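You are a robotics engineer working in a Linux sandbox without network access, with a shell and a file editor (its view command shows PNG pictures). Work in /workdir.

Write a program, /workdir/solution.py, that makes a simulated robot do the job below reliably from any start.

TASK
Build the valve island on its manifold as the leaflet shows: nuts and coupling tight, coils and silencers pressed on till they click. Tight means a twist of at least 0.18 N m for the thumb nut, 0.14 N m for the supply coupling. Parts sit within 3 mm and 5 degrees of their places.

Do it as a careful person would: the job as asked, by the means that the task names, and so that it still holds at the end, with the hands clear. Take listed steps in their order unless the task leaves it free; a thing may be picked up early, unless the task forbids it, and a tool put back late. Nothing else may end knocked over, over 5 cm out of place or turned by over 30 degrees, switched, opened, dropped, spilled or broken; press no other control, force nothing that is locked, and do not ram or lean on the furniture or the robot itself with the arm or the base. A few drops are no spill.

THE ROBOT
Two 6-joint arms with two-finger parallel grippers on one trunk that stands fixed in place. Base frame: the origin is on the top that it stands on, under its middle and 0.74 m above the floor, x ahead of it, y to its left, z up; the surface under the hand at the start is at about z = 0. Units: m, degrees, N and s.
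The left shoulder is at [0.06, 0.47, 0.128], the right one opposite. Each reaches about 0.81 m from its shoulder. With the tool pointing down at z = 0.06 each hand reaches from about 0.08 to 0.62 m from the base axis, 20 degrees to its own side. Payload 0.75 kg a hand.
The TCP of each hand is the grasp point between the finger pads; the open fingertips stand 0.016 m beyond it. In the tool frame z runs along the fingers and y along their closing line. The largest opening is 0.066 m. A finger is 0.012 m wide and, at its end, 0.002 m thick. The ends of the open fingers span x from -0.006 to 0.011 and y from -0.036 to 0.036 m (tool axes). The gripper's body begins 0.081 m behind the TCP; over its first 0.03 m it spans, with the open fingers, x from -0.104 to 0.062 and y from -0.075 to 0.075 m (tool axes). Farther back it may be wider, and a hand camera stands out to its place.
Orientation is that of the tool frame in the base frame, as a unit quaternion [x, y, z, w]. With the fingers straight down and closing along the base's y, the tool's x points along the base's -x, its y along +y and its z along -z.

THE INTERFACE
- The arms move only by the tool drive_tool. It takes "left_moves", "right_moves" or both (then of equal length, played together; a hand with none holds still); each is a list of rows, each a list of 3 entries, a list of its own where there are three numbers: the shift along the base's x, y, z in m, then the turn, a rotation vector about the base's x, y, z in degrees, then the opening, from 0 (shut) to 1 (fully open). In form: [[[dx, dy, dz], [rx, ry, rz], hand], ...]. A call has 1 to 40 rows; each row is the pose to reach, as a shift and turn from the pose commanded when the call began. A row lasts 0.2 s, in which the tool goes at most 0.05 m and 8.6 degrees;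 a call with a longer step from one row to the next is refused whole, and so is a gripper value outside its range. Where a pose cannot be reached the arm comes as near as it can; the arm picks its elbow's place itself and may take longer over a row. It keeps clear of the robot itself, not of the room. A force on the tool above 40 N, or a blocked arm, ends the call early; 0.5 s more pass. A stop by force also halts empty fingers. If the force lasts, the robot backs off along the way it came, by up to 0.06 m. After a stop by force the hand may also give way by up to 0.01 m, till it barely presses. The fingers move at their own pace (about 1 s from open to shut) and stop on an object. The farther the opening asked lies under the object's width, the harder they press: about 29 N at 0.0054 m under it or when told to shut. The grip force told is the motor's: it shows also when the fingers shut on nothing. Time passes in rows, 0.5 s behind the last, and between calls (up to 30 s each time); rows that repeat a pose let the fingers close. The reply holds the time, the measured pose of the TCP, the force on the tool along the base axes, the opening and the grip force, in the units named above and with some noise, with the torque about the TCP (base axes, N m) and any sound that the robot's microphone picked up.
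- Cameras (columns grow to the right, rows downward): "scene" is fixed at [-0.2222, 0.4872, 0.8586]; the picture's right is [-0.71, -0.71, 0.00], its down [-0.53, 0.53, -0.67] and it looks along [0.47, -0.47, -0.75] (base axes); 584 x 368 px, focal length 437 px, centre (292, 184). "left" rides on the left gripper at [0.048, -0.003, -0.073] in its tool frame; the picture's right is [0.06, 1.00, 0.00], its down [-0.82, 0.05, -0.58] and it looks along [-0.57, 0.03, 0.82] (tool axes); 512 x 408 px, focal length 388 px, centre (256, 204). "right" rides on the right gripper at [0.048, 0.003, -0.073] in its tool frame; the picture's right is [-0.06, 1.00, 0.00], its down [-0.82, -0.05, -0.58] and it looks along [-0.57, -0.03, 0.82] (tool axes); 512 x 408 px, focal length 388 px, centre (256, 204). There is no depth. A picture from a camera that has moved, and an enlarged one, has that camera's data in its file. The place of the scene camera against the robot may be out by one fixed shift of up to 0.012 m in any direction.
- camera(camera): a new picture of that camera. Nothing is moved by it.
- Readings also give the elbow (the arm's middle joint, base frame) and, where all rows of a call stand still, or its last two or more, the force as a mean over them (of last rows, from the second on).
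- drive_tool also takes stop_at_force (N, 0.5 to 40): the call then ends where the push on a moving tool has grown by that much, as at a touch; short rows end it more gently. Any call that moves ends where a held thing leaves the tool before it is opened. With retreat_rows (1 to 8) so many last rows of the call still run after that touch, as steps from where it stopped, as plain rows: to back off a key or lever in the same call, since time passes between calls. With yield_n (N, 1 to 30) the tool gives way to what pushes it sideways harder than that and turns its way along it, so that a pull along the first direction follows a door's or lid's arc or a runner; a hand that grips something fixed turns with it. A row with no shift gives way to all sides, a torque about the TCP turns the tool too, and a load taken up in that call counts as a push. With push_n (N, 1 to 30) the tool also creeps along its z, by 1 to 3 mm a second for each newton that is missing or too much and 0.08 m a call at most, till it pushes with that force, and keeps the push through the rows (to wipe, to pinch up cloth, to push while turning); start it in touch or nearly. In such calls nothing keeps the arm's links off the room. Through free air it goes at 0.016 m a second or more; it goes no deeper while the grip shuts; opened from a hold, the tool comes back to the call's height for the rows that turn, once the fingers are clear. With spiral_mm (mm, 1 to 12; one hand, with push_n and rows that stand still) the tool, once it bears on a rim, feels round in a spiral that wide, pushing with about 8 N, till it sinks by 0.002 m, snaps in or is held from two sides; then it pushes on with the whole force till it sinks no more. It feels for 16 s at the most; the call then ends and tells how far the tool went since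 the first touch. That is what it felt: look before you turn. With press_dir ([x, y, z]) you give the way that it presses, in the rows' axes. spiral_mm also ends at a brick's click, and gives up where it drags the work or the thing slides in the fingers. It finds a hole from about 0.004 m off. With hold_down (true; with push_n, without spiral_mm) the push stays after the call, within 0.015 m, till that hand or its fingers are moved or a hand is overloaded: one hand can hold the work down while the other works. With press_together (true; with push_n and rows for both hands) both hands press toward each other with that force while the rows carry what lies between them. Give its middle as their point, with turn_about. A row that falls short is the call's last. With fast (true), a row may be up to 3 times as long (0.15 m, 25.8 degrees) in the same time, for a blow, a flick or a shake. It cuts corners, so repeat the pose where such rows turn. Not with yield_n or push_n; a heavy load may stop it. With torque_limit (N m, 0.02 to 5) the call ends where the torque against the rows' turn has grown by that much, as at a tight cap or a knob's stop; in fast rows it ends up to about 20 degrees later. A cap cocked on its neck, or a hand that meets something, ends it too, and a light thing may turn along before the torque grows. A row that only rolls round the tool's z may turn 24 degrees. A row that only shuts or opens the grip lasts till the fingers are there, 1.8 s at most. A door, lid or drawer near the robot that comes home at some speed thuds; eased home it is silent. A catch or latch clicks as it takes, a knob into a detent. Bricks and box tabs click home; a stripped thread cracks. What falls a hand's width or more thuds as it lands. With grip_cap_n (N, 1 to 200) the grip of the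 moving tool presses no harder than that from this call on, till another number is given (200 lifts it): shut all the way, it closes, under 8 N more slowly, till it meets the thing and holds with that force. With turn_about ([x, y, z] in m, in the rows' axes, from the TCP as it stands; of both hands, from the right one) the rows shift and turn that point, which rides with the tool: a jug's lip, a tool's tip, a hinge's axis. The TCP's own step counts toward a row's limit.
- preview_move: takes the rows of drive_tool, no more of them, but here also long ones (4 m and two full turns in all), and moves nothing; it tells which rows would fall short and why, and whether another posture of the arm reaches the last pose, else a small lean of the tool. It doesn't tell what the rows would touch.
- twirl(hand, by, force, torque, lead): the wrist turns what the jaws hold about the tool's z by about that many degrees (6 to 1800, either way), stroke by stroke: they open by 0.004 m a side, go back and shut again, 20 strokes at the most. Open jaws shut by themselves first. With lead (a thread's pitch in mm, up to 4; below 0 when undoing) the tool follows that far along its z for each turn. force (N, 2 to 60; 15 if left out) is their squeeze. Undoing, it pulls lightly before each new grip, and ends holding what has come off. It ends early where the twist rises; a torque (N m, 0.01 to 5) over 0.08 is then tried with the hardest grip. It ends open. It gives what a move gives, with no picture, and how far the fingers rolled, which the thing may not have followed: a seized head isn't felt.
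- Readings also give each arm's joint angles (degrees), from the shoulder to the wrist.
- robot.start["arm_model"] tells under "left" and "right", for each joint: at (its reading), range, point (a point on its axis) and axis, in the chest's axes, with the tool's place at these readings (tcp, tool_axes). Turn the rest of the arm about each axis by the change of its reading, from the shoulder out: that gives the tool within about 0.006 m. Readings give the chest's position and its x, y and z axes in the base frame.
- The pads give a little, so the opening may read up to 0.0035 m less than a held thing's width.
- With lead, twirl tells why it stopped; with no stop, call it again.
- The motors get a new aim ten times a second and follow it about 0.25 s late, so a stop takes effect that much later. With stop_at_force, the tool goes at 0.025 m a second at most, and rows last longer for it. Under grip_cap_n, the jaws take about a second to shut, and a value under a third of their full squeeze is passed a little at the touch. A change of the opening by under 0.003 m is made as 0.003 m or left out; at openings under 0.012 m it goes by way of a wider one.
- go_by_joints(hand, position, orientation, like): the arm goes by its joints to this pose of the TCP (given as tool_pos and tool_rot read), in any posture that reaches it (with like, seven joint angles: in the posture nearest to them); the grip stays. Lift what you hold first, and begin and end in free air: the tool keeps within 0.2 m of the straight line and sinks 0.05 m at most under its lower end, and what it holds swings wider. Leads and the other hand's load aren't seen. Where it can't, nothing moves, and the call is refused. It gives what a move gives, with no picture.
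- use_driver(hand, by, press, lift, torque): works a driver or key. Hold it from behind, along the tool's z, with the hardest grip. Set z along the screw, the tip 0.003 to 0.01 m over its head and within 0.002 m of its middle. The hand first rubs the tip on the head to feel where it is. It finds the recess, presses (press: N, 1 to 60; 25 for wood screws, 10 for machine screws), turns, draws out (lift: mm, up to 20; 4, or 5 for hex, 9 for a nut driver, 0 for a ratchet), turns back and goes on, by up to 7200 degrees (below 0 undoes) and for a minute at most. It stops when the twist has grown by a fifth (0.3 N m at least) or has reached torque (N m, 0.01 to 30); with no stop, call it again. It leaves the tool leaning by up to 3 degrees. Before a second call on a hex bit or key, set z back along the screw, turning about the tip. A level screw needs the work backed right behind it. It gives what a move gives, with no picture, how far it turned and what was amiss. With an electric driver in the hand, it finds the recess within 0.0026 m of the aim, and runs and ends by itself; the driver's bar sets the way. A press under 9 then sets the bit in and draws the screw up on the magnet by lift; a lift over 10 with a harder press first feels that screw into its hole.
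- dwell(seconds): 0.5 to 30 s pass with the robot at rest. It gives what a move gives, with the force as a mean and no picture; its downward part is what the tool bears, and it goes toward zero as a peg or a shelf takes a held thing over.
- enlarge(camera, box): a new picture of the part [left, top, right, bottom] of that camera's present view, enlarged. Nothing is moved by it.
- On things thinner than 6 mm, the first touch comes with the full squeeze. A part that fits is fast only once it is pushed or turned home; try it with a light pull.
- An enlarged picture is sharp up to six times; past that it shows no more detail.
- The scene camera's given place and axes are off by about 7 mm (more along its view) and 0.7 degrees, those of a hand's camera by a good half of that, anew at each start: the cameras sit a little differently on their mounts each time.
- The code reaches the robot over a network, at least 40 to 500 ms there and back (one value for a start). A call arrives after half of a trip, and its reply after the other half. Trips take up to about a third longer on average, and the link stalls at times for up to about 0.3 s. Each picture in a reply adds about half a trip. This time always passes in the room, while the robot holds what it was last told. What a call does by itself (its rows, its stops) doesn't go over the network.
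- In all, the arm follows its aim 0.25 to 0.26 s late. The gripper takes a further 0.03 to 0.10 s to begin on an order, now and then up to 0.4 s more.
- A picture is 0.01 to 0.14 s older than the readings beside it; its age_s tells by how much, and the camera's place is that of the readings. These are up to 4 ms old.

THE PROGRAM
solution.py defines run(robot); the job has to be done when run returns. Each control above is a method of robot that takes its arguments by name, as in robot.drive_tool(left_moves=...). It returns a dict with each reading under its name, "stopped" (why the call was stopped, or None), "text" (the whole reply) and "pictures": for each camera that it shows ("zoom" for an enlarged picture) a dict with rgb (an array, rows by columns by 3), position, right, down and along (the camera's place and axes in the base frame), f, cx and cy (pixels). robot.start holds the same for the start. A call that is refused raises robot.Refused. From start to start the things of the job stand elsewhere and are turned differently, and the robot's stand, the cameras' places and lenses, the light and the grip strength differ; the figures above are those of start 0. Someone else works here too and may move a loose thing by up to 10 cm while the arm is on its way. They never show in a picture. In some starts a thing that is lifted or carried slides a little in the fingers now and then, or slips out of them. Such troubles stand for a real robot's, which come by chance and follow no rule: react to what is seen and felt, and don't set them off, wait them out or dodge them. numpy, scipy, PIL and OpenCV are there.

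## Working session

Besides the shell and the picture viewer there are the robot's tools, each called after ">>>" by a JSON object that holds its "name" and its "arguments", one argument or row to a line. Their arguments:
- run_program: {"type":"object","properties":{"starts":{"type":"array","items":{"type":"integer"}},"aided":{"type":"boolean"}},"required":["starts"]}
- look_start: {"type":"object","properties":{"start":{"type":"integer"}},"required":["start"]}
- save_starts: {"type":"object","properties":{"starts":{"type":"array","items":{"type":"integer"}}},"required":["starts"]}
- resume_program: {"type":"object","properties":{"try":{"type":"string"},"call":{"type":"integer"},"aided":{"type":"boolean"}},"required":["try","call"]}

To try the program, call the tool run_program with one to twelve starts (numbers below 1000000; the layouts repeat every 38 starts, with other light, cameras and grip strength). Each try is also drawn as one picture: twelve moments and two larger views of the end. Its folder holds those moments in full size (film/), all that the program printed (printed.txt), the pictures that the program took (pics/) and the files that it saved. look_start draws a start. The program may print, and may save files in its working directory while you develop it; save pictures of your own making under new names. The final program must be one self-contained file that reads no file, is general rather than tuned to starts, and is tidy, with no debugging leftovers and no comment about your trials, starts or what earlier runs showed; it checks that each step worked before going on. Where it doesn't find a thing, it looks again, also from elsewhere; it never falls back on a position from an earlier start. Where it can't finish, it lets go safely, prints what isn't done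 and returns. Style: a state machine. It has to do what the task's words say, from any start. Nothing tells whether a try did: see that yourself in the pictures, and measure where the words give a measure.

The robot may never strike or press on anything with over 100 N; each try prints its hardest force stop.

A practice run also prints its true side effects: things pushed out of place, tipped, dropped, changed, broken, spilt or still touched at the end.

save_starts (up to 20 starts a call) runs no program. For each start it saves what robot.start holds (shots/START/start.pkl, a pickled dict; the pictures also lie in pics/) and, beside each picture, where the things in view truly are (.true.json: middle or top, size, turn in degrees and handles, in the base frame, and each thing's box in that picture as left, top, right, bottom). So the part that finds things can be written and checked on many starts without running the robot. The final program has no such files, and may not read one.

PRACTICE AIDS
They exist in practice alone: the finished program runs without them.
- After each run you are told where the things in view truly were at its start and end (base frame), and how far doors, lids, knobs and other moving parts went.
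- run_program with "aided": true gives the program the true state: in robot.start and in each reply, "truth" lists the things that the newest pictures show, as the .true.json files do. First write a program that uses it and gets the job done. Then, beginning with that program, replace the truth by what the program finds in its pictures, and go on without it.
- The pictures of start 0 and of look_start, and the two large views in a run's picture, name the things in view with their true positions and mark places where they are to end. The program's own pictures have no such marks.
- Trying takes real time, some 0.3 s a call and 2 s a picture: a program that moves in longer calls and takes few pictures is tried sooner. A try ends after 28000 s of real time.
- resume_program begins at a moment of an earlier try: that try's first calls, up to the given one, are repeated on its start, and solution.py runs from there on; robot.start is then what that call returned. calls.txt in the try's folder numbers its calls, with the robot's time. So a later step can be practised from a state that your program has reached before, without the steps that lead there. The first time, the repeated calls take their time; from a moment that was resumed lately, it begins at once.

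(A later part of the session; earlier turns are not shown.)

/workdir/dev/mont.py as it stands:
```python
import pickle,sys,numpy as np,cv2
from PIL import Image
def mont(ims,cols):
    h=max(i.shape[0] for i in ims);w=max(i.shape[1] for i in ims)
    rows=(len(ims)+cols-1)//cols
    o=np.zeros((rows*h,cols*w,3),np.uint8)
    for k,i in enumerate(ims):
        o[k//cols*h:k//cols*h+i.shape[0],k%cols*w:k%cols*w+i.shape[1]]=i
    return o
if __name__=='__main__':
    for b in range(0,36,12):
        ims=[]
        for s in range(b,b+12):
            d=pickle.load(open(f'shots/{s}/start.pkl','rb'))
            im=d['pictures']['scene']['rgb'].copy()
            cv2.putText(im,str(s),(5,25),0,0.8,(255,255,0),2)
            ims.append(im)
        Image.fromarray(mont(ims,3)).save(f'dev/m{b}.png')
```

>>> {"name": "run_program", "arguments": {
  "starts": [53,55,64,59,61,73,50,57,49,42],
  "aided": true
}}

```text
start 53: the program ran to its end; ended at 3080 s after 1345 calls; force stops 0; side effects: none; picture: runs/041_start53/film.png
truly, at the start (base frame, m): silver air valve middle [0.176, -0.025, 0.03], turned -66.0 degrees; red air valve middle [0.193, 0.13, 0.03], turned 63.0 degrees; silver air valve middle [0.333, 0.185, 0.03], turned 16.0 degrees; blanking block middle [0.091, 0.166, 0.015], turned 171.0 degrees; clamp bar middle [0.268, 0.369, 0.005], turned 3.0 degrees; thumb nut middle [0.514, 0.285, 0.008], turned 20.0 degrees; thumb nut middle [0.163, 0.202, 0.008], turned -95.0 degrees; solenoid coil middle [0.402, -0.066, 0.014], turned 37.0 degrees; solenoid coil middle [0.305, -0.287, 0.014], turned 162.0 degrees; solenoid coil middle [0.402, -0.212, 0.014], turned -178.0 degrees; exhaust silencer middle [0.4, 0.079, 0.009], turned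 -36.0 degrees; exhaust silencer middle [0.299, -0.383, 0.009], turned 6.0 degrees; supply coupling middle [0.471, -0.359, 0.012], turned 108.0 degrees; leaflet middle [0.573, -0.017, 0.133], turned -101.0 degrees
truly, at the end (base frame, m): silver air valve middle [0.295, -0.013, 0.074], turned -90.0 degrees; red air valve middle [0.295, -0.051, 0.074], turned -90.0 degrees; silver air valve middle [0.295, -0.127, 0.074], turned -90.0 degrees; blanking block middle [0.295, -0.089, 0.059], turned -90.0 degrees; clamp bar middle [0.278, -0.071, 0.071], turned -90.0 degrees; thumb nut middle [0.277, 0.028, 0.084], turned 90.0 degrees; thumb nut middle [0.277, -0.168, 0.083], turned 9.0 degrees; solenoid coil middle [0.313, -0.127, 0.092], turned -90.0 degrees; solenoid coil middle [0.313, -0.013, 0.092], turned -90.0 degrees; solenoid coil middle [0.312, -0.051, 0.092], turned -90.0 degrees; exhaust silencer middle [0.32, 0.028, 0.064], turned 159.0 degrees; supply coupling middle [0.299, 0.07, 0.063], turned -67.0 degrees
While in 'bring': the part slipped out of the left hand
While in 'slide_on': the part slipped out of the left hand
While in 'grasp': the part slipped out of the left hand
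While in 'fasten': the supply coupling is not between the fingers
The valve island is built.

start 55: the program ran to its end; ended at 2097 s after 812 calls; force stops 0; side effects: none; picture: runs/041_start55/film.png
truly, at the start (base frame, m): silver air valve middle [0.202, 0.198, 0.03], turned -17.0 degrees; red air valve middle [0.131, 0.648, 0.03], turned -25.0 degrees; silver air valve middle [0.231, 0.529, 0.03], turned 52.0 degrees; blanking block middle [0.501, 0.408, 0.015], turned 110.0 degrees; clamp bar middle [0.334, 0.513, 0.005], turned -94.0 degrees; thumb nut middle [0.396, 0.497, 0.008], turned 2.0 degrees; thumb nut middle [0.183, 0.328, 0.008], turned 102.0 degrees; solenoid coil middle [0.263, -0.211, 0.014], turned 170.0 degrees; solenoid coil middle [0.328, -0.088, 0.014], turned -23.0 degrees; solenoid coil middle [0.448, 0.107, 0.014], turned 160.0 degrees; exhaust silencer middle [0.193, 0.105, 0.009], turned 20.0 degrees; exhaust silencer middle [0.494, -0.253, 0.009], turned -110.0 degrees; supply coupling middle [0.394, -0.223, 0.012], turned -169.0 degrees; leaflet middle [0.596, 0.071, 0.133], turned -89.0 degrees
truly, at the end (base frame, m): silver air valve middle [0.295, 0.187, 0.074], turned -90.0 degrees; red air valve middle [0.295, 0.149, 0.074], turned -90.0 degrees; silver air valve middle [0.295, 0.073, 0.074], turned -90.0 degrees; blanking block middle [0.295, 0.111, 0.059], turned -90.0 degrees; clamp bar middle [0.278, 0.131, 0.071], turned 90.0 degrees; thumb nut middle [0.277, 0.228, 0.084], turned 83.0 degrees; thumb nut middle [0.277, 0.032, 0.083], turned 35.0 degrees; solenoid coil middle [0.312, 0.073, 0.092], turned -90.0 degrees; solenoid coil middle [0.312, 0.149, 0.092], turned -90.0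 degrees; solenoid coil middle [0.312, 0.187, 0.092], turned -90.0 degrees; exhaust silencer middle [0.32, 0.032, 0.064], turned 76.0 degrees; exhaust silencer middle [0.32, 0.228, 0.064], turned 151.0 degrees; supply coupling middle [0.299, 0.27, 0.063], turned 106.0 degrees
While in 'bring': no room to turn the supply coupling
The valve island is built.

start 64: the program ran to its end; ended at 2280 s after 907 calls; force stops 0; side effects: none; picture: runs/041_start64/film.png
truly, at the start (base frame, m): red air valve middle [0.233, 0.085, 0.03], turned -101.0 degrees; silver air valve middle [0.173, -0.042, 0.03], turned -153.0 degrees; blanking block middle [0.564, 0.178, 0.015], turned -176.0 degrees; clamp bar middle [0.434, -0.138, 0.005], turned 90.0 degrees; thumb nut middle [0.444, 0.01, 0.008], turned 159.0 degrees; thumb nut middle [0.259, 0.223, 0.008], turned 121.0 degrees; solenoid coil middle [0.277, -0.438, 0.014], turned 3.0 degrees; solenoid coil middle [0.423, -0.358, 0.014], turned 28.0 degrees; exhaust silencer middle [0.168, -0.137, 0.009], turned 67.0 degrees; exhaust silencer middle [0.311, -0.639, 0.009], turned 101.0 degrees; supply coupling middle [0.165, -0.209, 0.012], turned 117.0 degrees; leaflet middle [0.586, -0.091, 0.133], turned -89.0 degrees
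truly, at the end (base frame, m): silver air valve middle [0.295, -0.227, 0.074], turned -90.0 degrees; red air valve middle [0.295, -0.151, 0.074], turned -90.0 degrees; silver air valve middle [0.295, -0.113, 0.074], turned -90.0 degrees; blanking block middle [0.295, -0.189, 0.059], turned -90.0 degrees; clamp bar middle [0.278, -0.169, 0.071], turned -90.0 degrees; thumb nut middle [0.277, -0.268, 0.083], turned 103.0 degrees; thumb nut middle [0.277, -0.072, 0.084], turned 43.0 degrees; solenoid coil middle [0.313, -0.113, 0.092], turned -90.0 degrees; solenoid coil middle [0.312, -0.227, 0.092], turned -90.0 degrees; solenoid coil middle [0.312, -0.151, 0.092], turned -90.0 degrees; exhaust silencer middle [0.32, -0.268, 0.064], turned 70.0 degrees; supply coupling middle [0.299, -0.03, 0.063], turned 44.0 degrees
While in 'bring': the part slipped out of the right hand
The valve island is built.

start 59: the program ran to its end; ended at 1927 s after 823 calls; force stops 0; side effects: none; picture: runs/041_start59/film.png
truly, at the start (base frame, m): silver air valve middle [0.366, 0.409, 0.03], turned 71.0 degrees; red air valve middle [0.27, 0.553, 0.03], turned -142.0 degrees; silver air valve middle [0.23, 0.453, 0.03], turned 8.0 degrees; blanking block middle [0.074, 0.274, 0.015], turned -80.0 degrees; clamp bar middle [0.09, 0.64, 0.005], turned 13.0 degrees; thumb nut middle [0.516, 0.428, 0.008], turned -61.0 degrees; thumb nut middle [0.422, 0.311, 0.008], turned 5.0 degrees; solenoid coil middle [0.422, 0.076, 0.014], turned -53.0 degrees; solenoid coil middle [0.285, -0.145, 0.014], turned -88.0 degrees; solenoid coil middle [0.265, -0.197, 0.014], turned -91.0 degrees; exhaust silencer middle [0.363, -0.075, 0.009], turned 55.0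 degrees; exhaust silencer middle [0.497, -0.257, 0.009], turned -56.0 degrees; supply coupling middle [0.438, -0.021, 0.012], turned -4.0 degrees
truly, at the end (base frame, m): silver air valve middle [0.295, 0.073, 0.074], turned -90.0 degrees; red air valve middle [0.295, 0.149, 0.074], turned -90.0 degrees; silver air valve middle [0.295, 0.187, 0.074], turned -90.0 degrees; blanking block middle [0.295, 0.111, 0.059], turned -90.0 degrees; clamp bar middle [0.278, 0.13, 0.071], turned -90.0 degrees; thumb nut middle [0.277, 0.032, 0.083], turned -129.0 degrees; thumb nut middle [0.277, 0.228, 0.084], turned -80.0 degrees; solenoid coil middle [0.312, 0.187, 0.092], turned -90.0 degrees; solenoid coil middle [0.313, 0.149, 0.092], turned -90.0 degrees; solenoid coil middle [0.312, 0.073, 0.092], turned -90.0 degrees; exhaust silencer middle [0.32, 0.032, 0.064], turned 53.0 degrees; exhaust silencer middle [0.32, 0.228, 0.064], turned -140.0 degrees; supply coupling middle [0.299, 0.27, 0.063], turned -79.0 degrees
The valve island is built.

start 61: the program ran to its end; ended at 1877 s after 818 calls; force stops 0; side effects: none; picture: runs/041_start61/film.png
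truly, at the start (base frame, m): silver air valve middle [0.316, 0.425, 0.03], turned -83.0 degrees; red air valve middle [0.472, 0.212, 0.03], turned -47.0 degrees; silver air valve middle [0.096, 0.184, 0.03], turned -94.0 degrees; blanking block middle [0.18, 0.362, 0.015], turned 20.0 degrees; clamp bar middle [0.266, 0.648, 0.005], turned 11.0 degrees; thumb nut middle [0.354, 0.366, 0.008], turned -177.0 degrees; thumb nut middle [0.393, 0.198, 0.008], turned 133.0 degrees; solenoid coil middle [0.173, -0.322, 0.014], turned -121.0 degrees; solenoid coil middle [0.422, 0.042, 0.014], turned -70.0 degrees; solenoid coil middle [0.44, -0.181, 0.014], turned -128.0 degrees; exhaust silencer middle [0.263, -0.104, 0.009], turned -51.0 degrees; exhaust silencer middle [0.288, -0.18, 0.009], turned 118.0 degrees; supply coupling middle [0.191, -0.046, 0.012], turned -115.0 degrees
truly, at the end (base frame, m): silver air valve middle [0.295, 0.187, 0.074], turned -90.0 degrees; red air valve middle [0.295, 0.149, 0.074], turned -91.0 degrees; silver air valve middle [0.295, 0.073, 0.074], turned -90.0 degrees; blanking block middle [0.295, 0.111, 0.059], turned -90.0 degrees; clamp bar middle [0.278, 0.13, 0.071], turned -90.0 degrees; thumb nut middle [0.277, 0.228, 0.084], turned -148.0 degrees; thumb nut middle [0.277, 0.032, 0.083], turned 107.0 degrees; solenoid coil middle [0.312, 0.073, 0.092], turned -90.0 degrees; solenoid coil middle [0.312, 0.187, 0.092], turned -90.0 degrees; solenoid coil middle [0.312, 0.149, 0.092], turned -89.0 degrees; exhaust silencer middle [0.32, 0.228, 0.064], turned -169.0 degrees; exhaust silencer middle [0.32, 0.032, 0.064], turned 100.0 degrees; supply coupling middle [0.299, 0.27, 0.063], turned -134.0 degrees
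The valve island is built.

start 73: the program ran to its end; ended at 1969 s after 799 calls; force stops 0; side effects: none; picture: runs/041_start73/film.png
truly, at the start (base frame, m): silver air valve middle [0.125, 0.593, 0.03], turned 118.0 degrees; red air valve middle [0.197, 0.505, 0.03], turned -150.0 degrees; silver air valve middle [0.417, 0.512, 0.03], turned -33.0 degrees; blanking block middle [0.241, 0.41, 0.015], turned -129.0 degrees; clamp bar middle [0.315, 0.485, 0.005], turned -93.0 degrees; thumb nut middle [0.572, 0.398, 0.008], turned 34.0 degrees; thumb nut middle [0.372, 0.438, 0.008], turned 80.0 degrees; solenoid coil middle [0.16, 0.132, 0.014], turned 9.0 degrees; solenoid coil middle [0.099, -0.059, 0.014], turned 164.0 degrees; solenoid coil middle [0.415, -0.09, 0.014], turned 39.0 degrees; exhaust silencer middle [0.287, -0.151, 0.009], turned -104.0 degrees; exhaust silencer middle [0.412, 0.082, 0.009], turned 176.0 degrees; supply coupling middle [0.142, -0.207, 0.012], turned -77.0 degrees
truly, at the end (base frame, m): silver air valve middle [0.295, 0.073, 0.074], turned -89.0 degrees; red air valve middle [0.295, 0.149, 0.074], turned -90.0 degrees; silver air valve middle [0.295, 0.187, 0.074], turned -90.0 degrees; clamp bar middle [0.277, 0.131, 0.071], turned 90.0 degrees; thumb nut middle [0.277, 0.228, 0.084], turned -45.0 degrees; thumb nut middle [0.277, 0.032, 0.083], turned 34.0 degrees; solenoid coil middle [0.312, 0.187, 0.092], turned -90.0 degrees; solenoid coil middle [0.312, 0.149, 0.092], turned -90.0 degrees; solenoid coil middle [0.312, 0.073, 0.092], turned -90.0 degrees; exhaust silencer middle [0.32, 0.228, 0.064], turned 158.0 degrees; exhaust silencer middle [0.32, 0.032, 0.064], turned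 -10.0 degrees; supply coupling middle [0.299, 0.27, 0.063], turned -79.0 degrees
The valve island is built.

start 50: the program ran to its end; ended at 2182 s after 879 calls; force stops 0; side effects: none; picture: runs/041_start50/film.png
truly, at the start (base frame, m): silver air valve middle [0.143, 0.175, 0.03], turned -50.0 degrees; red air valve middle [0.244, 0.349, 0.03], turned 5.0 degrees; silver air valve middle [0.383, -0.063, 0.03], turned 31.0 degrees; blanking block middle [0.536, 0.237, 0.015], turned 104.0 degrees; clamp bar middle [0.38, 0.27, 0.005], turned 1.0 degrees; thumb nut middle [0.391, 0.443, 0.008], turned -145.0 degrees; thumb nut middle [0.398, 0.021, 0.008], turned 57.0 degrees; solenoid coil middle [0.211, -0.504, 0.014], turned 172.0 degrees; solenoid coil middle [0.281, -0.272, 0.014], turned 29.0 degrees; solenoid coil middle [0.174, -0.158, 0.014], turned 101.0 degrees; exhaust silencer middle [0.235, -0.228, 0.009], turned 157.0 degrees; supply coupling middle [0.11, -0.284, 0.012], turned 137.0 degrees; leaflet middle [0.548, -0.081, 0.133], turned -85.0 degrees
truly, at the end (base frame, m): silver air valve middle [0.295, -0.127, 0.074], turned -91.0 degrees; red air valve middle [0.295, -0.051, 0.074], turned -91.0 degrees; silver air valve middle [0.295, -0.013, 0.074], turned -90.0 degrees; blanking block middle [0.295, -0.089, 0.059], turned -90.0 degrees; clamp bar middle [0.278, -0.07, 0.071], turned -90.0 degrees; thumb nut middle [0.277, 0.028, 0.084], turned -126.0 degrees; thumb nut middle [0.277, -0.168, 0.083], turned -12.0 degrees; solenoid coil middle [0.312, -0.127, 0.092], turned -90.0 degrees; solenoid coil middle [0.312, -0.013, 0.092], turned -91.0 degrees; solenoid coil middle [0.313, -0.051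, 0.092], turned -90.0 degrees; exhaust silencer middle [0.32, 0.028, 0.064], turned 143.0 degrees; supply coupling middle [0.299, 0.07, 0.063], turned -78.0 degrees
While in 'approach': no clear way for the right arm
The valve island is built.

start 57: the program ran to its end; ended at 1889 s after 820 calls; force stops 0; side effects: none; picture: runs/041_start57/film.png
truly, at the start (base frame, m): silver air valve middle [0.408, 0.044, 0.03], turned 172.0 degrees; red air valve middle [0.403, 0.154, 0.03], turned 72.0 degrees; silver air valve middle [0.413, 0.268, 0.03], turned 122.0 degrees; blanking block middle [0.328, 0.476, 0.015], turned -172.0 degrees; clamp bar middle [0.366, 0.368, 0.005], turned -5.0 degrees; thumb nut middle [0.262, 0.223, 0.008], turned -65.0 degrees; thumb nut middle [0.576, 0.276, 0.008], turned 171.0 degrees; solenoid coil middle [0.186, -0.255, 0.014], turned -63.0 degrees; solenoid coil middle [0.292, -0.455, 0.014], turned -124.0 degrees; solenoid coil middle [0.285, -0.36, 0.014], turned 103.0 degrees; exhaust silencer middle [0.413, -0.157, 0.009], turned -132.0 degrees; exhaust silencer middle [0.235, -0.319, 0.009], turned -178.0 degrees; supply coupling middle [0.341, -0.271, 0.012], turned -156.0 degrees; leaflet middle [0.586, -0.098, 0.133], turned -81.0 degrees
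truly, at the end (base frame, m): silver air valve middle [0.295, -0.077, 0.074], turned -91.0 degrees; red air valve middle [0.295, -0.001, 0.074], turned -90.0 degrees; silver air valve middle [0.295, 0.037, 0.074], turned -90.0 degrees; blanking block middle [0.295, -0.039, 0.059], turned -90.0 degrees; clamp bar middle [0.278, -0.02, 0.071], turned -90.0 degrees; thumb nut middle [0.277, 0.078, 0.084], turned -63.0 degrees; thumb nut middle [0.277, -0.118, 0.083], turned 33.0 degrees; solenoid coil middle [0.313, -0.077, 0.092], turned -90.0 degrees; solenoid coil middle [0.312, -0.001, 0.092], turned -90.0 degrees; solenoid coil middle [0.313, 0.037, 0.092], turned -90.0 degrees; exhaust silencer middle [0.32, 0.078, 0.064], turned 141.0 degrees; exhaust silencer middle [0.32, -0.118, 0.064], turned 22.0 degrees; supply coupling middle [0.299, 0.12, 0.063], turned -139.0 degrees
The valve island is built.

start 49: the program ran to its end; ended at 2080 s after 863 calls; force stops 0; side effects: none; picture: runs/041_start49/film.png
truly, at the start (base frame, m): silver air valve middle [0.399, -0.137, 0.03], turned 85.0 degrees; red air valve middle [0.187, -0.005, 0.03], turned -178.0 degrees; silver air valve middle [0.129, 0.204, 0.03], turned 114.0 degrees; blanking block middle [0.169, 0.272, 0.015], turned 23.0 degrees; clamp bar middle [0.36, 0.185, 0.005], turned -4.0 degrees; thumb nut middle [0.135, -0.028, 0.008], turned -2.0 degrees; solenoid coil middle [0.41, -0.266, 0.014], turned 50.0 degrees; solenoid coil middle [0.366, -0.392, 0.014], turned -79.0 degrees; solenoid coil middle [0.434, -0.579, 0.014], turned 15.0 degrees; exhaust silencer middle [0.128, -0.1, 0.009], turned 50.0 degrees; exhaust silencer middle [0.184, -0.229, 0.009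], turned -112.0 degrees; supply coupling middle [0.193, -0.417, 0.012], turned -130.0 degrees; leaflet middle [0.558, -0.138, 0.133], turned -89.0 degrees
truly, at the end (base frame, m): silver air valve middle [0.295, -0.113, 0.074], turned -90.0 degrees; red air valve middle [0.295, -0.151, 0.074], turned -91.0 degrees; silver air valve middle [0.295, -0.227, 0.074], turned -90.0 degrees; blanking block middle [0.295, -0.189, 0.059], turned -90.0 degrees; clamp bar middle [0.278, -0.169, 0.071], turned 90.0 degrees; thumb nut middle [0.277, -0.072, 0.084], turned -122.0 degrees; thumb nut middle [0.277, -0.268, 0.083], turned 79.0 degrees; solenoid coil middle [0.313, -0.151, 0.092], turned -90.0 degrees; solenoid coil middle [0.312, -0.227, 0.092], turned -90.0 degrees; solenoid coil middle [0.312, -0.113, 0.092], turned -90.0 degrees; exhaust silencer middle [0.32, -0.072, 0.064], turned 155.0 degrees; supply coupling middle [0.299, -0.03, 0.063], turned 111.0 degrees
While in 'relay': the part slipped out of the right hand
The valve island is built.

start 42: the program ran to its end; ended at 2188 s after 922 calls; force stops 0; side effects: none; picture: runs/041_start42/film.png
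truly, at the start (base frame, m): silver air valve middle [0.333, 0.066, 0.03], turned -110.0 degrees; red air valve middle [0.166, -0.024, 0.03], turned -30.0 degrees; silver air valve middle [0.352, 0.287, 0.03], turned 100.0 degrees; blanking block middle [0.272, 0.149, 0.015], turned -22.0 degrees; clamp bar middle [0.052, 0.255, 0.005], turned 72.0 degrees; thumb nut middle [0.145, 0.162, 0.008], turned 160.0 degrees; thumb nut middle [0.154, -0.12, 0.008], turned 118.0 degrees; solenoid coil middle [0.239, -0.334, 0.014], turned -69.0 degrees; solenoid coil middle [0.407, -0.247, 0.014], turned 102.0 degrees; solenoid coil middle [0.232, -0.571, 0.014], turned -42.0 degrees; exhaust silencer middle [0.418, -0.068, 0.009], turned -129.0 degrees; exhaust silencer middle [0.201, -0.234, 0.009], turned 107.0 degrees; supply coupling middle [0.336, -0.431, 0.012], turned -78.0 degrees
truly, at the end (base frame, m): silver air valve middle [0.295, -0.227, 0.074], turned -90.0 degrees; red air valve middle [0.295, -0.151, 0.074], turned -90.0 degrees; silver air valve middle [0.295, -0.113, 0.074], turned -90.0 degrees; blanking block middle [0.295, -0.189, 0.059], turned -91.0 degrees; clamp bar middle [0.278, -0.169, 0.071], turned 90.0 degrees; thumb nut middle [0.277, -0.268, 0.083], turned 77.0 degrees; thumb nut middle [0.277, -0.072, 0.084], turned 73.0 degrees; solenoid coil middle [0.312, -0.227, 0.092], turned -89.0 degrees; solenoid coil middle [0.312, -0.113, 0.092], turned -91.0 degrees; solenoid coil middle [0.312, -0.151, 0.092], turned -90.0 degrees; exhaust silencer middle [0.32, -0.268, 0.064], turned -41.0 degrees; exhaust silencer middle [0.32, -0.072, 0.064], turned 156.0 degrees; supply coupling middle [0.299, -0.03, 0.063], turned 104.0 degrees
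The valve island is built.
```

```bash
cd /workdir/dev && cat fin.py | head -50; python3 fin.py 041_53 041_55 041_64 041_59 041_61 041_73 041_50 041_57 041_49 041_42 2>&1 | cut -c1-260
```

```text
# fin.py run...: last true places (aided runs), twists, troubles
from util import *
import re
for run in sys.argv[1:]:
    d=f'/workdir/runs/{run.replace("_","_start")}'; L=pickle.load(open(d+'/log.pkl','rb')); N=open(d+'/notes.txt').read().splitlines()
    best=None
    for e in L[::-1]:
        T=[t for t in e['r'].get('truth',[]) if t['name']!='leaflet' and t['centre'][2]>0.05]
        if len(T)==13: best=T; break
    z=' '.join('%s%d'%(t['name'].split()[-1][:2],round(t['centre'][2]*1000)) for t in best) if best else 'no full view'
    tw=[re.sub(r'0\.|x','',l[l.index('('):l.index(')')+1]) for l in N if ' tighten ' in l]
    print(run,z,'|',' '.join(tw),'| miss',sum('MISSED' in l for l in N),'moves',sum(' MOVE ' in l for l in N),'offaxis',sum('off axis' in l for l in N))
041_53 no full view | (18 19 25 32 32) (13 11 11 11 09 11 07 11 10) (17 23 22 22 23 25 25 29) (35 24 06 19 25 19 08 17 25) (30 34) (26 28) | miss 4 moves 45 offaxis 19
041_55 va74 va74 va74 bl59 ba71 nu84 nu83 co92 co92 co92 si64 si64 co63 | (18 19 28 32 32) (17 17 21 23 27 28 28 36 41) (23 27 28) | miss 0 moves 21 offaxis 15
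041_64 no full view | (23 23 16 30 36) (16 16 19 22 21 27 26 28 21) (28 32 30) (21 22 29 36) | miss 0 moves 25 offaxis 22
041_59 va74 va74 va74 bl59 ba71 nu83 nu84 co92 co92 co92 si64 si64 co63 | (18 19 23 27 37 37) (08 15 17 10) (27 27 26 33 32) (22 27 23 34 37) | miss 0 moves 20 offaxis 16
041_61 va74 va74 va74 bl59 ba71 nu84 nu83 co92 co92 co92 si64 si64 co63 | (22 33 36) (13 19 19 25 27 26 31 39) (23 30 38) | miss 0 moves 22 offaxis 15
041_73 va74 va74 va74 bl59 ba71 nu84 nu83 co92 co92 co92 si64 si64 co63 | (18 36 41) (15 11 13 17 19 28 20 27 22) (-01 12 19 31 33) (22 24 26 29) | miss 0 moves 21 offaxis 16
041_50 va74 va74 va74 bl59 ba71 nu84 nu83 co92 co92 co92 si64 si64 co63 | (29 31 34) (16 22 23 22 24 25 29 33 34) (22 25 30 36) | miss 0 moves 26 offaxis 20
041_57 va74 va74 va74 bl59 ba71 nu84 nu83 co92 co92 co92 si64 si64 co63 | (26 32 37) (17 21 22 23 25 27 31 35) (23 24 31 31) | miss 1 moves 21 offaxis 19
041_49 no full view | (24 19 29 36) (17 15 23 12 28 25 31 35) (26 29) | miss 0 moves 26 offaxis 19
041_42 va74 va74 va74 bl59 ba71 nu83 nu84 co92 co92 co92 si64 si64 co63 | (16 21 24 34 40) (18 24 20 18 22 24 25 32 32) (21 26 28) | miss 3 moves 24 offaxis 33
```

View /workdir/runs/041_start53/film.png

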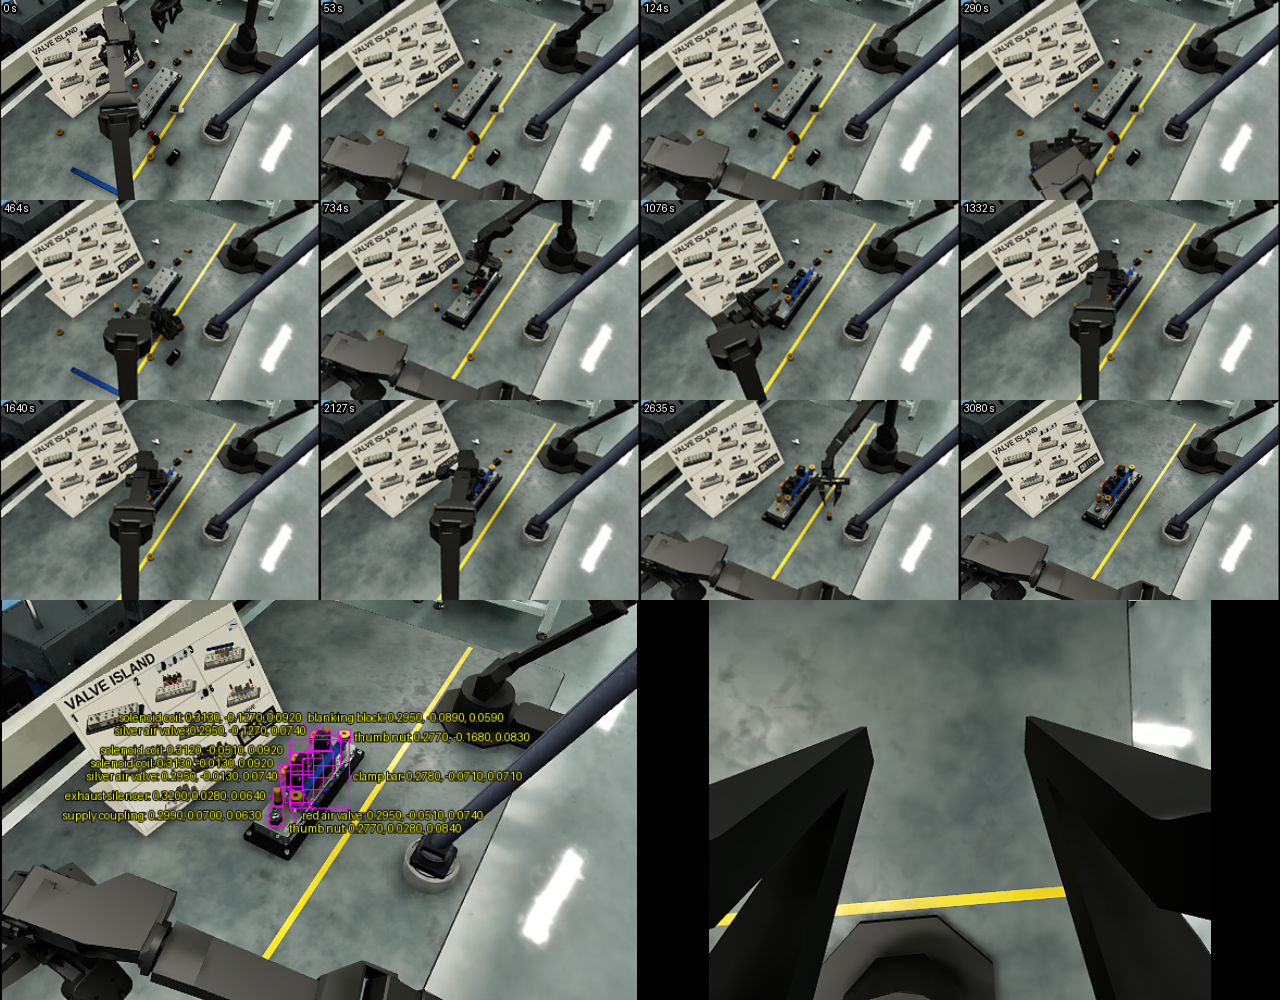

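```bash
cd /workdir/dev && cat > sil.py <<'E'
from util import *
for run in sys.argv[1:]:
    d=f'/workdir/runs/{run.replace("_","_start")}'; L=pickle.load(open(d+'/log.pkl','rb'))
    last={}
    for i,e in enumerate(L):
        for t in e['r'].get('truth',[]):
            if t['centre'][2]>0.05 and t['name'] in('exhaust silencer',) and abs(t['centre'][0]%0.05-0.02)<0.004 and t['centre'][2]<0.07:
                last[round(t['centre'][1]*10)]=(i,[round(x*1000) for x in t['centre']],t['tilt'])
    print(run,len(L),last)
E
python3 sil.py 041_53 041_64 041_49; grep -nE "MOVE|MISSED|TROUBLE|tighten|trouble" ../runs/041_start53/notes.txt | cut -c1-150 | head -90
```

```text
041_53 1346 {0: (1345, [320, 28, 64], 0), -2: (1184, [320, -168, 64], 0)}
041_64 908 {-1: (907, [320, -72, 64], 0), -3: (907, [320, -268, 64], 0)}
041_49 864 {-1: (863, [320, -72, 64], 0), -3: (863, [320, -268, 64], 0)}
33:91 MOVE silver valve on station 1 right 120 0.60 False [176.90 -26.24] [296.04 -11.91 44.00]
63:118 MOVE red valve on station 2 left 123 2.80 False [190.78 129.63] [296.35 -49.91 44.00]
72:129 TROUBLE the part slipped out of the left hand 
82:140 MOVE red valve on station 2 left 156 8.47 True [201.52 153.58] [142.00 28.00 0.00]
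95:158 MOVE red valve on station 2 right 150 0.60 False [143.08 28.45] [296.35 -49.91 44.00]
125:185 MOVE blanking block on station 3 left 30 3.60 True [88.61 164.62] [122.00 -32.00 0.00]
138:203 MOVE blanking block on station 3 right 150 0.60 False [120.76 -32.41] [296.65 -87.91 44.00]
168:228 MOVE silver valve on station 4 left 30 3.76 True [330.28 186.18] [122.00 -32.00 0.00]
181:248 MOVE silver valve on station 4 right 150 0.76 False [123.27 -32.49] [296.96 -125.91 44.00]
211:275 MOVE clamp bar left 4 4.57 True [261.70 369.22] [122.00 -32.00 0.00]
224:294 MOVE clamp bar right 4 1.57 False [122.36 -33.44] [278.50 -69.05 66.00]
257:321 MOVE thumb nut 1 left 6 0.00 False [509.52 290.74] [277.71 28.94 76.00]
285:347 MISSED
294:353 TROUBLE the part slipped out of the left hand 
301:358 MOVE thumb nut 1 left 6 0.06 False [277.86 28.34] [277.71 28.94 76.00]
341:407 MOVE thumb nut 1 left 6 0.06 False [277.81 28.49] [277.71 28.94 76.00]
362:429 MOVE thumb nut 1 left 2 0.04 False [277.61 29.12] [277.71 28.94 76.00]
385:450 MOVE thumb nut 1 left 2 0.05 False [277.20 28.90] [277.71 28.94 76.00]
406:469 MOVE thumb nut 1 left 6 0.07 False [277.83 28.59] [277.71 28.94 76.00]
427:492 MOVE thumb nut 1 left 6 0.09 False [277.87 28.47] [277.71 28.94 76.00]
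434:499 MOVE thumb nut 1 left 2 0.10 False [278.40 28.08] [277.71 28.94 76.00]
455:519 MOVE thumb nut 1 left 2 0.05 False [277.63 29.08] [277.71 28.94 76.00]
476:539 MOVE thumb nut 1 left 2 0.08 False [277.09 28.89] [277.71 28.94 76.00]
497:559 MOVE thumb nut 1 left 6 0.07 False [277.86 28.29] [277.71 28.94 76.00]
518:581 MOVE thumb nut 1 left 2 0.05 False [277.18 28.95] [277.71 28.94 76.00]
539:601 MOVE thumb nut 1 left 6 0.07 False [277.96 28.54] [277.71 28.94 76.00]
560:625 MOVE thumb nut 1 left 2 0.05 False [277.18 28.94] [277.71 28.94 76.00]
583:646 MOVE thumb nut 1 left 2 0.07 False [277.23 28.91] [277.71 28.94 76.00]
604:669 MOVE thumb nut 1 left 6 0.08 False [277.86 28.56] [277.71 28.94 76.00]
614:678 TROUBLE the part slipped out of the left hand 
621:683 MOVE thumb nut 1 left 6 0.05 False [277.94 28.80] [277.71 28.94 76.00]
642:705 MOVE thumb nut 1 left 2 0.03 False [277.31 28.94] [277.71 28.94 76.00]
661:724 MOVE thumb nut 2 left 8 3.00 True [159.52 201.19] [122.00 -32.00 0.00]
674:740 MOVE thumb nut 2 right 9 0.00 False [124.18 -31.79] [279.29 -167.05 76.00]
731:817 tighten (0.18x 0.19x 0.25x 0.32x 0.32x) 24.40 None
739:824 MOVE thumb nut 1 left 4 0.00 False [277.71 28.94] [277.71 28.94 76.00]
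752:847 tighten (0.13x 0.11x 0.11x 0.11x 0.09x 0.11x 0.07x 0.11x 0.10x) 24.40 None
758:864 tighten (0.17x 0.23x 0.22x 0.22x 0.23x 0.25x 0.25x 0.29x) 24.40 None
763:881 tighten (0.35x 0.24x 0.06x 0.19x 0.25x 0.19x 0.08x 0.17x 0.25x) 20.80 None
768:891 tighten (0.30x 0.34x) 24.40 None
776:898 MOVE coil on station 1 right 0 0.78 False [307.07 -286.04] [307.04 -11.82 78.00]
798:917 MISSED
812:926 MISSED
837:953 MOVE coil on station 2 right 0 1.74 False [404.36 -210.03] [307.35 -49.82 78.00]
871:979 MOVE coil on station 4 right 30 1.16 False [403.69 -63.79] [307.96 -125.82 78.00]
904:1006 MOVE silencer 1 right 217 10.22 True [301.88 -382.12] [92.27 -45.14 10.18]
917:1022 MOVE silencer 1 right 211 6.99 True [102.43 -59.35] [102.00 68.00 0.00]
930:1038 MOVE silencer 1 left 8 1.08 False [102.45 67.06] [320.71 29.29 44.00]
964:1069 MOVE silencer 1 left 24 1.52 False [320.63 29.31] [320.71 29.29 44.00]
994:1093 MOVE silencer 2 left 217 11.17 True [398.76 81.81] [112.27 -15.14 10.18]
1007:1109 MOVE silencer 2 right 211 6.91 True [124.02 -34.63] [112.00 38.00 0.00]
1020:1128 MOVE silencer 2 right 32 1.00 False [110.36 37.24] [322.29 -166.70 44.00]
1027:1136 MOVE silencer 2 right 8 0.00 False [111.91 38.11] [322.29 -166.70 44.00]
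1059:1161 MOVE supply coupling right 69 7.63 True [473.80 -357.17] [122.00 -32.00 0.00]
1072:1181 MOVE supply coupling left 0 0.00 False [121.78 -30.41] [299.38 71.12 44.00]
1100:1202 MISSED
1151:1265 TROUBLE the supply coupling is not between the fingers 
1158:1270 MOVE supply coupling left 2 0.07 False [299.22 71.63] [299.38 71.12 44.00]
1204:1337 tighten (0.26x 0.28x) 23.10 None
```

```bash
cd /workdir/dev && sed -n 257,365p ../runs/041_start53/notes.txt | cut -c1-190
```

```text
321 MOVE thumb nut 1 left 6 0.00 False [509.52 290.74] [277.71 28.94 76.00]
321 STATE approach
324 hover thumb nut 71.44 0.88 TRUE thumb  d7 z8 yaw20 tilt0
325    close 0.74 [0.28 -0.70 -2.25 0.59 0.23 50.48]
329 reached 2.47 None
329 STATE grasp
330 between 0.79 [-0.03 0.21 0.14 0.42 0.28 -12.12] [-1.48 -1.91 -2.60]
332 gripped 25.00 26 28.80 [-0.72 -0.23 -1.39 -0.34 0.56 12.17]
333 STATE bring
333 sector (-164 164) 16
335 held 0.68 0.69 74.20 [0.59 -0.15 -0.21 -0.03 -0.35 0.01] 
335 island 0.72 167.37 [0.13 -1.05 -1.97 0.20 -0.09 -0.03]
335 error [-1.18 -0.90 31.49 -0.18 -0.41 0.01]
335 STATE slide_on
337 held 0.70 0.71 75.76 [0.92 -0.19 -0.75 -0.12 -0.15 0.04] 
337 island 0.73 174.28 [-0.48 0.37 -0.37 -0.06 -0.20 -0.05]
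338 held 0.62 0.62 130.72 [0.17 -0.07 0.28 0.35 -0.11 0.11] 
338 error [0.21 2.26 15.49 0.38 -0.07 0.25]
343 aligned (0 0) [0.18 0.01 14.76 0.18 -0.11 -0.08] 5
343 SNAP aligned
344 dipped [-1.19 -0.26 7.29 0.20 0.99 -0.07]
344    TRUE [277.00 28.00 91.00] -92.00 0
345 pushed [-1.29 -0.47 7.34 0.22 1.05 -0.10]
345    TRUE [277.00 28.00 91.00] -92.00 0
346 stroke 167.01 [-0.02 -0.04 6.55 0.43 -0.54] 6.82 0.08x 25.00 None None
346    TRUE [277.00 28.00 90.00] 101.00 0
347 pulled 3.35 [-0.57 0.19 9.90 0.01 -0.56 -166.90]
347    TRUE [277.00 28.00 90.00] 96.00 0
347 MISSED
347    TRUE [277.00 28.00 90.00] 96.00 0
349 held 0.15 0.85 83.94 [0.77 0.11 -10.48 0.45 1.06 0.12] SLID
349 island 0.46 77.36 [0.17 0.12 1.00 0.11 0.08 -0.01]
349 error [-1.01 -0.21 5.99 0.85 -0.41 -166.88]
351 held 0.80 0.80 78.65 [-0.03 -0.11 -0.16 -0.03 -0.07 0.02] 
351 island 0.74 178.27 [-0.05 -0.15 -1.26 -0.15 -0.10 -0.02]
352 held 0.72 0.69 144.57 [-0.36 -0.11 0.86 -0.33 -1.17 0.18] 
352 error [0.44 0.32 6.68 -0.30 0.03 0.22]
353 TROUBLE the part slipped out of the left hand 
353 STATE after_drop
356 STATE inspect_loose
358 inspect thumb nut 1 0.63 0.89 [0.42 0.13 6.54 0.06 1.40 7.99] (0.25 0.89 0.89 0.89 0.18)
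358    TRUE [277.00 28.00 91.00] -103.00 0
358 STATE choose
358 SNAP choose
358 MOVE thumb nut 1 left 6 0.06 False [277.86 28.34] [277.71 28.94 76.00]
358 STATE approach
358 sector (-164 164) 16
360 island 0.65 289.20 [-0.35 -0.78 -0.36 0.19 -0.12 -0.11]
362 reached 0.80 None
362 STATE grasp
363 between 0.79 [0.32 -0.19 0.70 -0.10 0.38 2.57] [0.07 -0.60 -1.50]
364 gripped 24.80 26 28.60 [-0.15 -0.52 -1.50 0.20 0.59 -2.78]
365 pulled 1.85 [1.53 -0.43 7.55 -0.41 0.36 -9.31]
365    TRUE [277.00 28.00 91.00] -105.00 0
366 STATE fasten
367 stroke 157.51 [-1.85 -0.83 5.36 -0.07 -0.34] 4.39 0.03x 24.40 None None
367    TRUE [277.00 28.00 90.00] 92.00 0
371    off axis [-1.85 0.58 9.70] 4.39
372    off axis [0.40 0.83 -2.95] 4.39
374    regrip [-1.05 -0.22 -2.30]
375 stroke 300.40 [1.28 0.30 2.21 0.59 -0.55] 3.35 0.02x 24.10 None None
375    TRUE [277.00 28.00 89.00] 152.00 0
379    off axis [0.76 -0.30 4.62] 3.35
381    regrip [-0.87 0.55 -0.90]
382 stroke 299.41 [0.77 0.17 2.44 0.49 -0.05] 2.31 0.01x 24.40 None None
382    TRUE [277.00 28.00 88.00] -148.00 0
386    off axis [0.62 -0.51 6.45] 2.31
388    regrip [-0.68 1.26 0.09]
389 stroke 300.72 [-0.09 -0.20 2.37 0.80 -0.72] 1.27 0.09x 24.10 None None
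389    TRUE [277.00 28.00 87.00] -89.00 0
393    off axis [-2.21 -1.24 8.39] 1.27
395    regrip [-0.82 0.66 -0.26]
396 stroke 249.06 [-0.01 0.28 0.97 0.36 0.02] 0.40 0.01x 24.10 None None
396    TRUE [277.00 28.00 86.00] 22.00 0
399 released [-0.41 0.55 -0.16 0.64 -0.02 -116.56]
401 STATE inspect
403 inspect thumb nut 1 0.78 0.81 [-0.08 0.08 2.50 -1.33 -1.16 4.75] (0.79 0.81 0.79 0.79 0.31)
403    TRUE [277.00 28.00 86.00] 22.00 0
405 inspect thumb nut 1 0.68 0.80 [-0.16 0.30 2.42 -1.96 2.52 7.65] (0.80 0.80 0.80 0.16 0.25)
405    TRUE [277.00 28.00 86.00] 22.00 0
407 inspect thumb nut 1 0.65 0.85 [0.25 0.09 2.16 0.03 1.52 2.40] (0.85 0.85 0.84 0.32 0.30)
407    TRUE [277.00 28.00 86.00] 22.00 0
407 STATE choose
407 SNAP choose
407 MOVE thumb nut 1 left 6 0.06 False [277.81 28.49] [277.71 28.94 76.00]
407 STATE approach
407 sector (-164 164) 16
409 island 0.60 234.68 [-0.35 -0.67 -0.19 0.09 -0.17 -0.22]
413 reached 1.37 None
413 STATE grasp
414 between 0.69 [0.17 -0.22 0.65 -0.23 -0.15 1.03] [-0.85 -1.37 -1.99]
416 gripped 24.80 26 29.30 [0.37 -0.18 -1.34 0.20 -0.20 -0.85]
417 pulled 2.23 [2.26 -0.21 3.64 -0.84 0.23 -3.39]
417    TRUE [277.00 28.00 86.00] 16.00 0
418 STATE fasten
421 released [1.77 -0.89 2.11 -1.02 -0.14 -3.17]
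423 STATE inspect
425 inspect thumb nut 1 0.64 0.84 [-0.01 0.14 2.26 0.03 1.50 5.74] (0.84 0.84 0.84 0.30 0.30)
425    TRUE [277.00 28.00 86.00] 16.00 0
427 inspect thumb nut 1 0.64 0.85 [-0.26 0.04 2.36 1.09 0.62 3.52] (0.85 0.85 0.85 0.13 0.13)
427    TRUE [277.00 28.00 86.00] 16.00 0
429 inspect thumb nut 1 0.69 0.81 [-0.20 0.40 2.23 -1.93 2.71 7.51] (0.81 0.81 0.81 0.21 0.21)
429    TRUE [277.00 28.00 86.00] 16.00 0
429 STATE choose
429 SNAP choose
429 MOVE thumb nut 1 left 2 0.04 False [277.61 29.12] [277.71 28.94 76.00]
429 STATE approach
429 sector (-164 164) 16
431 island 0.65 244.15 [-0.59 -0.31 -0.30 -0.21 -0.28 -0.18]
```

```bash
cd /workdir && cat src/p_job.py
```

```text
# ---------------------------------------------------------------------------------------------
# The job, as a state machine: each state is a method that returns the next state.
# ---------------------------------------------------------------------------------------------

MOST_ATTEMPTS = 20    # for each seat, counting relays and searches
MOST_TROUBLES = 25


class Job:
    def __init__(self, robot):
        self.robot = robot
        self.scene = Scene([Arm(robot, name) for name in ("left", "right")])
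        self.eyes = Eyes(self.scene)
        self.seat = self.move = self.hand = self.last_place = None
        self.fallen = set()    # the kinds of which a part was dropped
        self.surveys = self.troubles = 0

    def run(self, state):
        while state:
            note('STATE', state.__name__)
            try:
                state = state()
            except (Trouble, self.robot.Refused, ValueError) as trouble:    # ValueError: a fit or a path failed
                print(f"While in '{state.__name__}': {trouble}")
                note('TROUBLE', trouble, traceback.format_exc()[-900:] * isinstance(trouble, ValueError))
                self.troubles += 1
                if state == self.finish:
                    state = None
                elif self.troubles > MOST_TROUBLES:
                    state = self.finish
                elif self.scene.leaflet is None:
                    state = self.survey
                else:
                    state = self.after_drop if isinstance(trouble, Dropped) else self.recover
        undone = [seat.name for seat in self.scene.seats if not seat.filled]
        print("Not done: " + ", ".join(undone) if undone else "The valve island is built.")

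    def begin(self):
        self.eyes.raise_arms()
        return self.survey

    def whole_table(self):
        self.surveys += 1
        return self.eyes.survey(self.surveys - 1)

    def survey(self):
        if self.surveys == 3:
            return self.finish
        views = self.whole_table()
        self.eyes.find_manifold(views)
        self.eyes.find_leaflet_and_tape(views)
        self.eyes.calibrate_close(views)
        snapshot(self.eyes, 'calibrated')
        self.eyes.take_stock(views, SMALL_KINDS + [BAR])
        return self.choose

    def choose(self):
        snapshot(self.eyes, 'choose')
        self.hand = None
        self.seat = self.scene.next_seat()
        if self.seat is None or self.seat.attempts == MOST_ATTEMPTS:
            return self.finish
        self.seat.attempts += 1
        moves = [Moves(self.scene, self.seat, part).best() for part in self.scene.loose if part.kind is self.seat.kind]
        self.move = min(moves, key=lambda move: move.cost - 100 * move.part.perched, default=None)
        if self.move is None:
            return self.search
        note('MOVE', self.seat.name, self.move.arm.name, self.move.grip, self.move.cost, self.move.relay, self.move.part.place, self.move.goal[:3, 3])
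        if np.isinf(self.move.cost):
            print(f"No way to take the {self.seat.kind.name} as it seems to lie")
            self.seat.attempts = min(self.seat.attempts + 3, MOST_ATTEMPTS)
            self.lose(self.move.part)
            return self.search
        self.hand = Fitting(self.eyes, self.move, self.seat)
        return self.approach

    def search(self):
        """Looks for the part that the seat needs: where it was last, then all over the table."""
        kind, scene = self.seat.kind, self.scene
        if self.last_place is not None:
            place, self.last_place = self.last_place, None
            self.eyes.take_stock(self.eyes.look_round(place), [kind], self.fallen)
            for part in scene.loose:
                part.confirmed |= part.kind is kind and norm(part.place - place) < 10
        else:
            self.eyes.take_stock(self.whole_table(), [kind], self.fallen)
            self.fallen.add(kind)
            self.seat.attempts = min(self.seat.attempts + 2 * (scene.missing(kind) > 0), MOST_ATTEMPTS)
        return self.choose

    def lose(self, part):
        self.scene.loose.remove(part)
        self.last_place = part.place

    def approach(self):
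        hand = self.hand
        if hand.part.perched and hand.kind.fixing == "screw":
            hand.face_sector()
        hand.hover()
        if not hand.sight_part():
            self.lose(self.hand.part)
            return self.search
        if hand.reach_in():
            return self.grasp
        hand.part.barred.add((hand.arm, hand.grip))
        hand.lift(40)
        return self.choose

    def grasp(self):
        hand = self.hand
        good = hand.grasp()
        self.lose(self.hand.part)
        if not good:
            hand.arm.grip(max(hand.width, hand.arm.width) + hand.play)
            hand.lift(50)
            self.fallen.add(hand.kind)
            return self.search
        if hand.part.perched and hand.kind.fixing == "screw":
            hand.stay_on_axis(max(hand.part.T[2, 3] - hand.goal[2, 3], 0))
            if hand.on_thread():
                return self.fasten
        hand.lift(25 if hand.part.perched else 20)
        self.last_place = None
        return self.relay if self.move.relay else self.bring

    def relay(self):
        hand, part = self.hand, self.hand.part
        if part.on_edge:
            hand.tip_over()
        else:
            hand.set_down()
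        if part.on_edge or part.vague:
            self.last_place = hand.goal[:2, 3]
            return self.search
        self.scene.loose.append(part)
        return self.choose

    def put_down(self):
        hand = self.hand
        hand.goal = Moves(self.scene, self.seat, hand.part).place_to_put_down(hand.arm, hand.grip)
        return self.relay

    def bring(self):
        hand = self.hand
        if hand.kind.fixing == "screw":
            hand.plan_strokes()
        hand.carry(self.seat.entry + 22)
        hand.look_over()
        return self.slide_on if hand.well_held() else self.put_down

    def slide_on(self):
        return self.fasten if self.hand.slide_on() else self.put_down

    def fasten(self):
        hand = self.hand
        if hand.kind.fixing != "screw":
            fast = hand.press_home()
        else:
            fast = hand.screw_loosely() if self.seat.waits_for else hand.screw_home()
        hand.release()
        return self.inspect if fast else self.inspect_loose

    def inspect(self, fast=True):
        """Looks at the seat, from up to three sides, till it is clear how its part sits."""
        seat, views, fits = self.seat, [], []
        seat.filled = True    # while the arm moves round it
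        while len(fits) < 3:
            fits.append(self.eyes.inspect(self.hand.arm, seat, views))
            truth_note(seat.kind)
            error = twist_of(inv(self.scene.manifold @ seat.local) @ fits[-1].T)
            highest = 1.4 if seat.kind is NUT else 1.8
            seated = norm(error[:2]) < 2 and -3 < error[2] < highest and norm(error[3:5]) < 3.5
            if fast and seated and fits[-1].quality > 0.4:
                return self.choose
            if not fast and fits[-1].quality > 0.5:
                break
        seat.filled = False
        best = max(fits, key=lambda found: found.quality)
        if best.quality > 0.4:
            self.scene.loose.append(Part(seat.kind, best.T))
            return self.choose
        self.fallen.add(seat.kind)
        self.last_place = best.T[:2, 3]
        return self.search

    def inspect_loose(self):
        return self.inspect(fast=False)

    def after_drop(self):
        hand = self.hand
        self.fallen.add(hand.kind)
        self.last_place = hand.arm.tool[:2, 3]
        at_seat = norm(hand.part_pose[:3, 3] - (self.scene.manifold @ self.seat.local)[:3, 3]) < self.seat.entry + 30
        hand.arm.grip(hand.width + SEAT_PLAY)
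        hand.lift(50)
        self.robot.dwell(seconds=3)
        return self.inspect_loose if at_seat else self.search

    def recover(self):
        if self.hand and self.hand.holding:
            self.hand.lift(30)
            return self.put_down
        if self.eyes.busy:
            arm = self.eyes.busy
            arm.go(drawn_in(arm, shift(z=40) @ arm.tool))
        return self.choose

    def finish(self):
        """Lets go of anything that is still held, where it can rest, and takes the hands clear."""
        if self.hand and self.hand.holding:
            self.hand.arm.go(shift(z=-self.hand.arm.tool[2, 3]) @ self.hand.arm.tool, 8, stop_at_force=15)
            self.hand.release()
        self.eyes.park()


def run(robot):
    job = Job(robot)
    job.run(job.begin)
```

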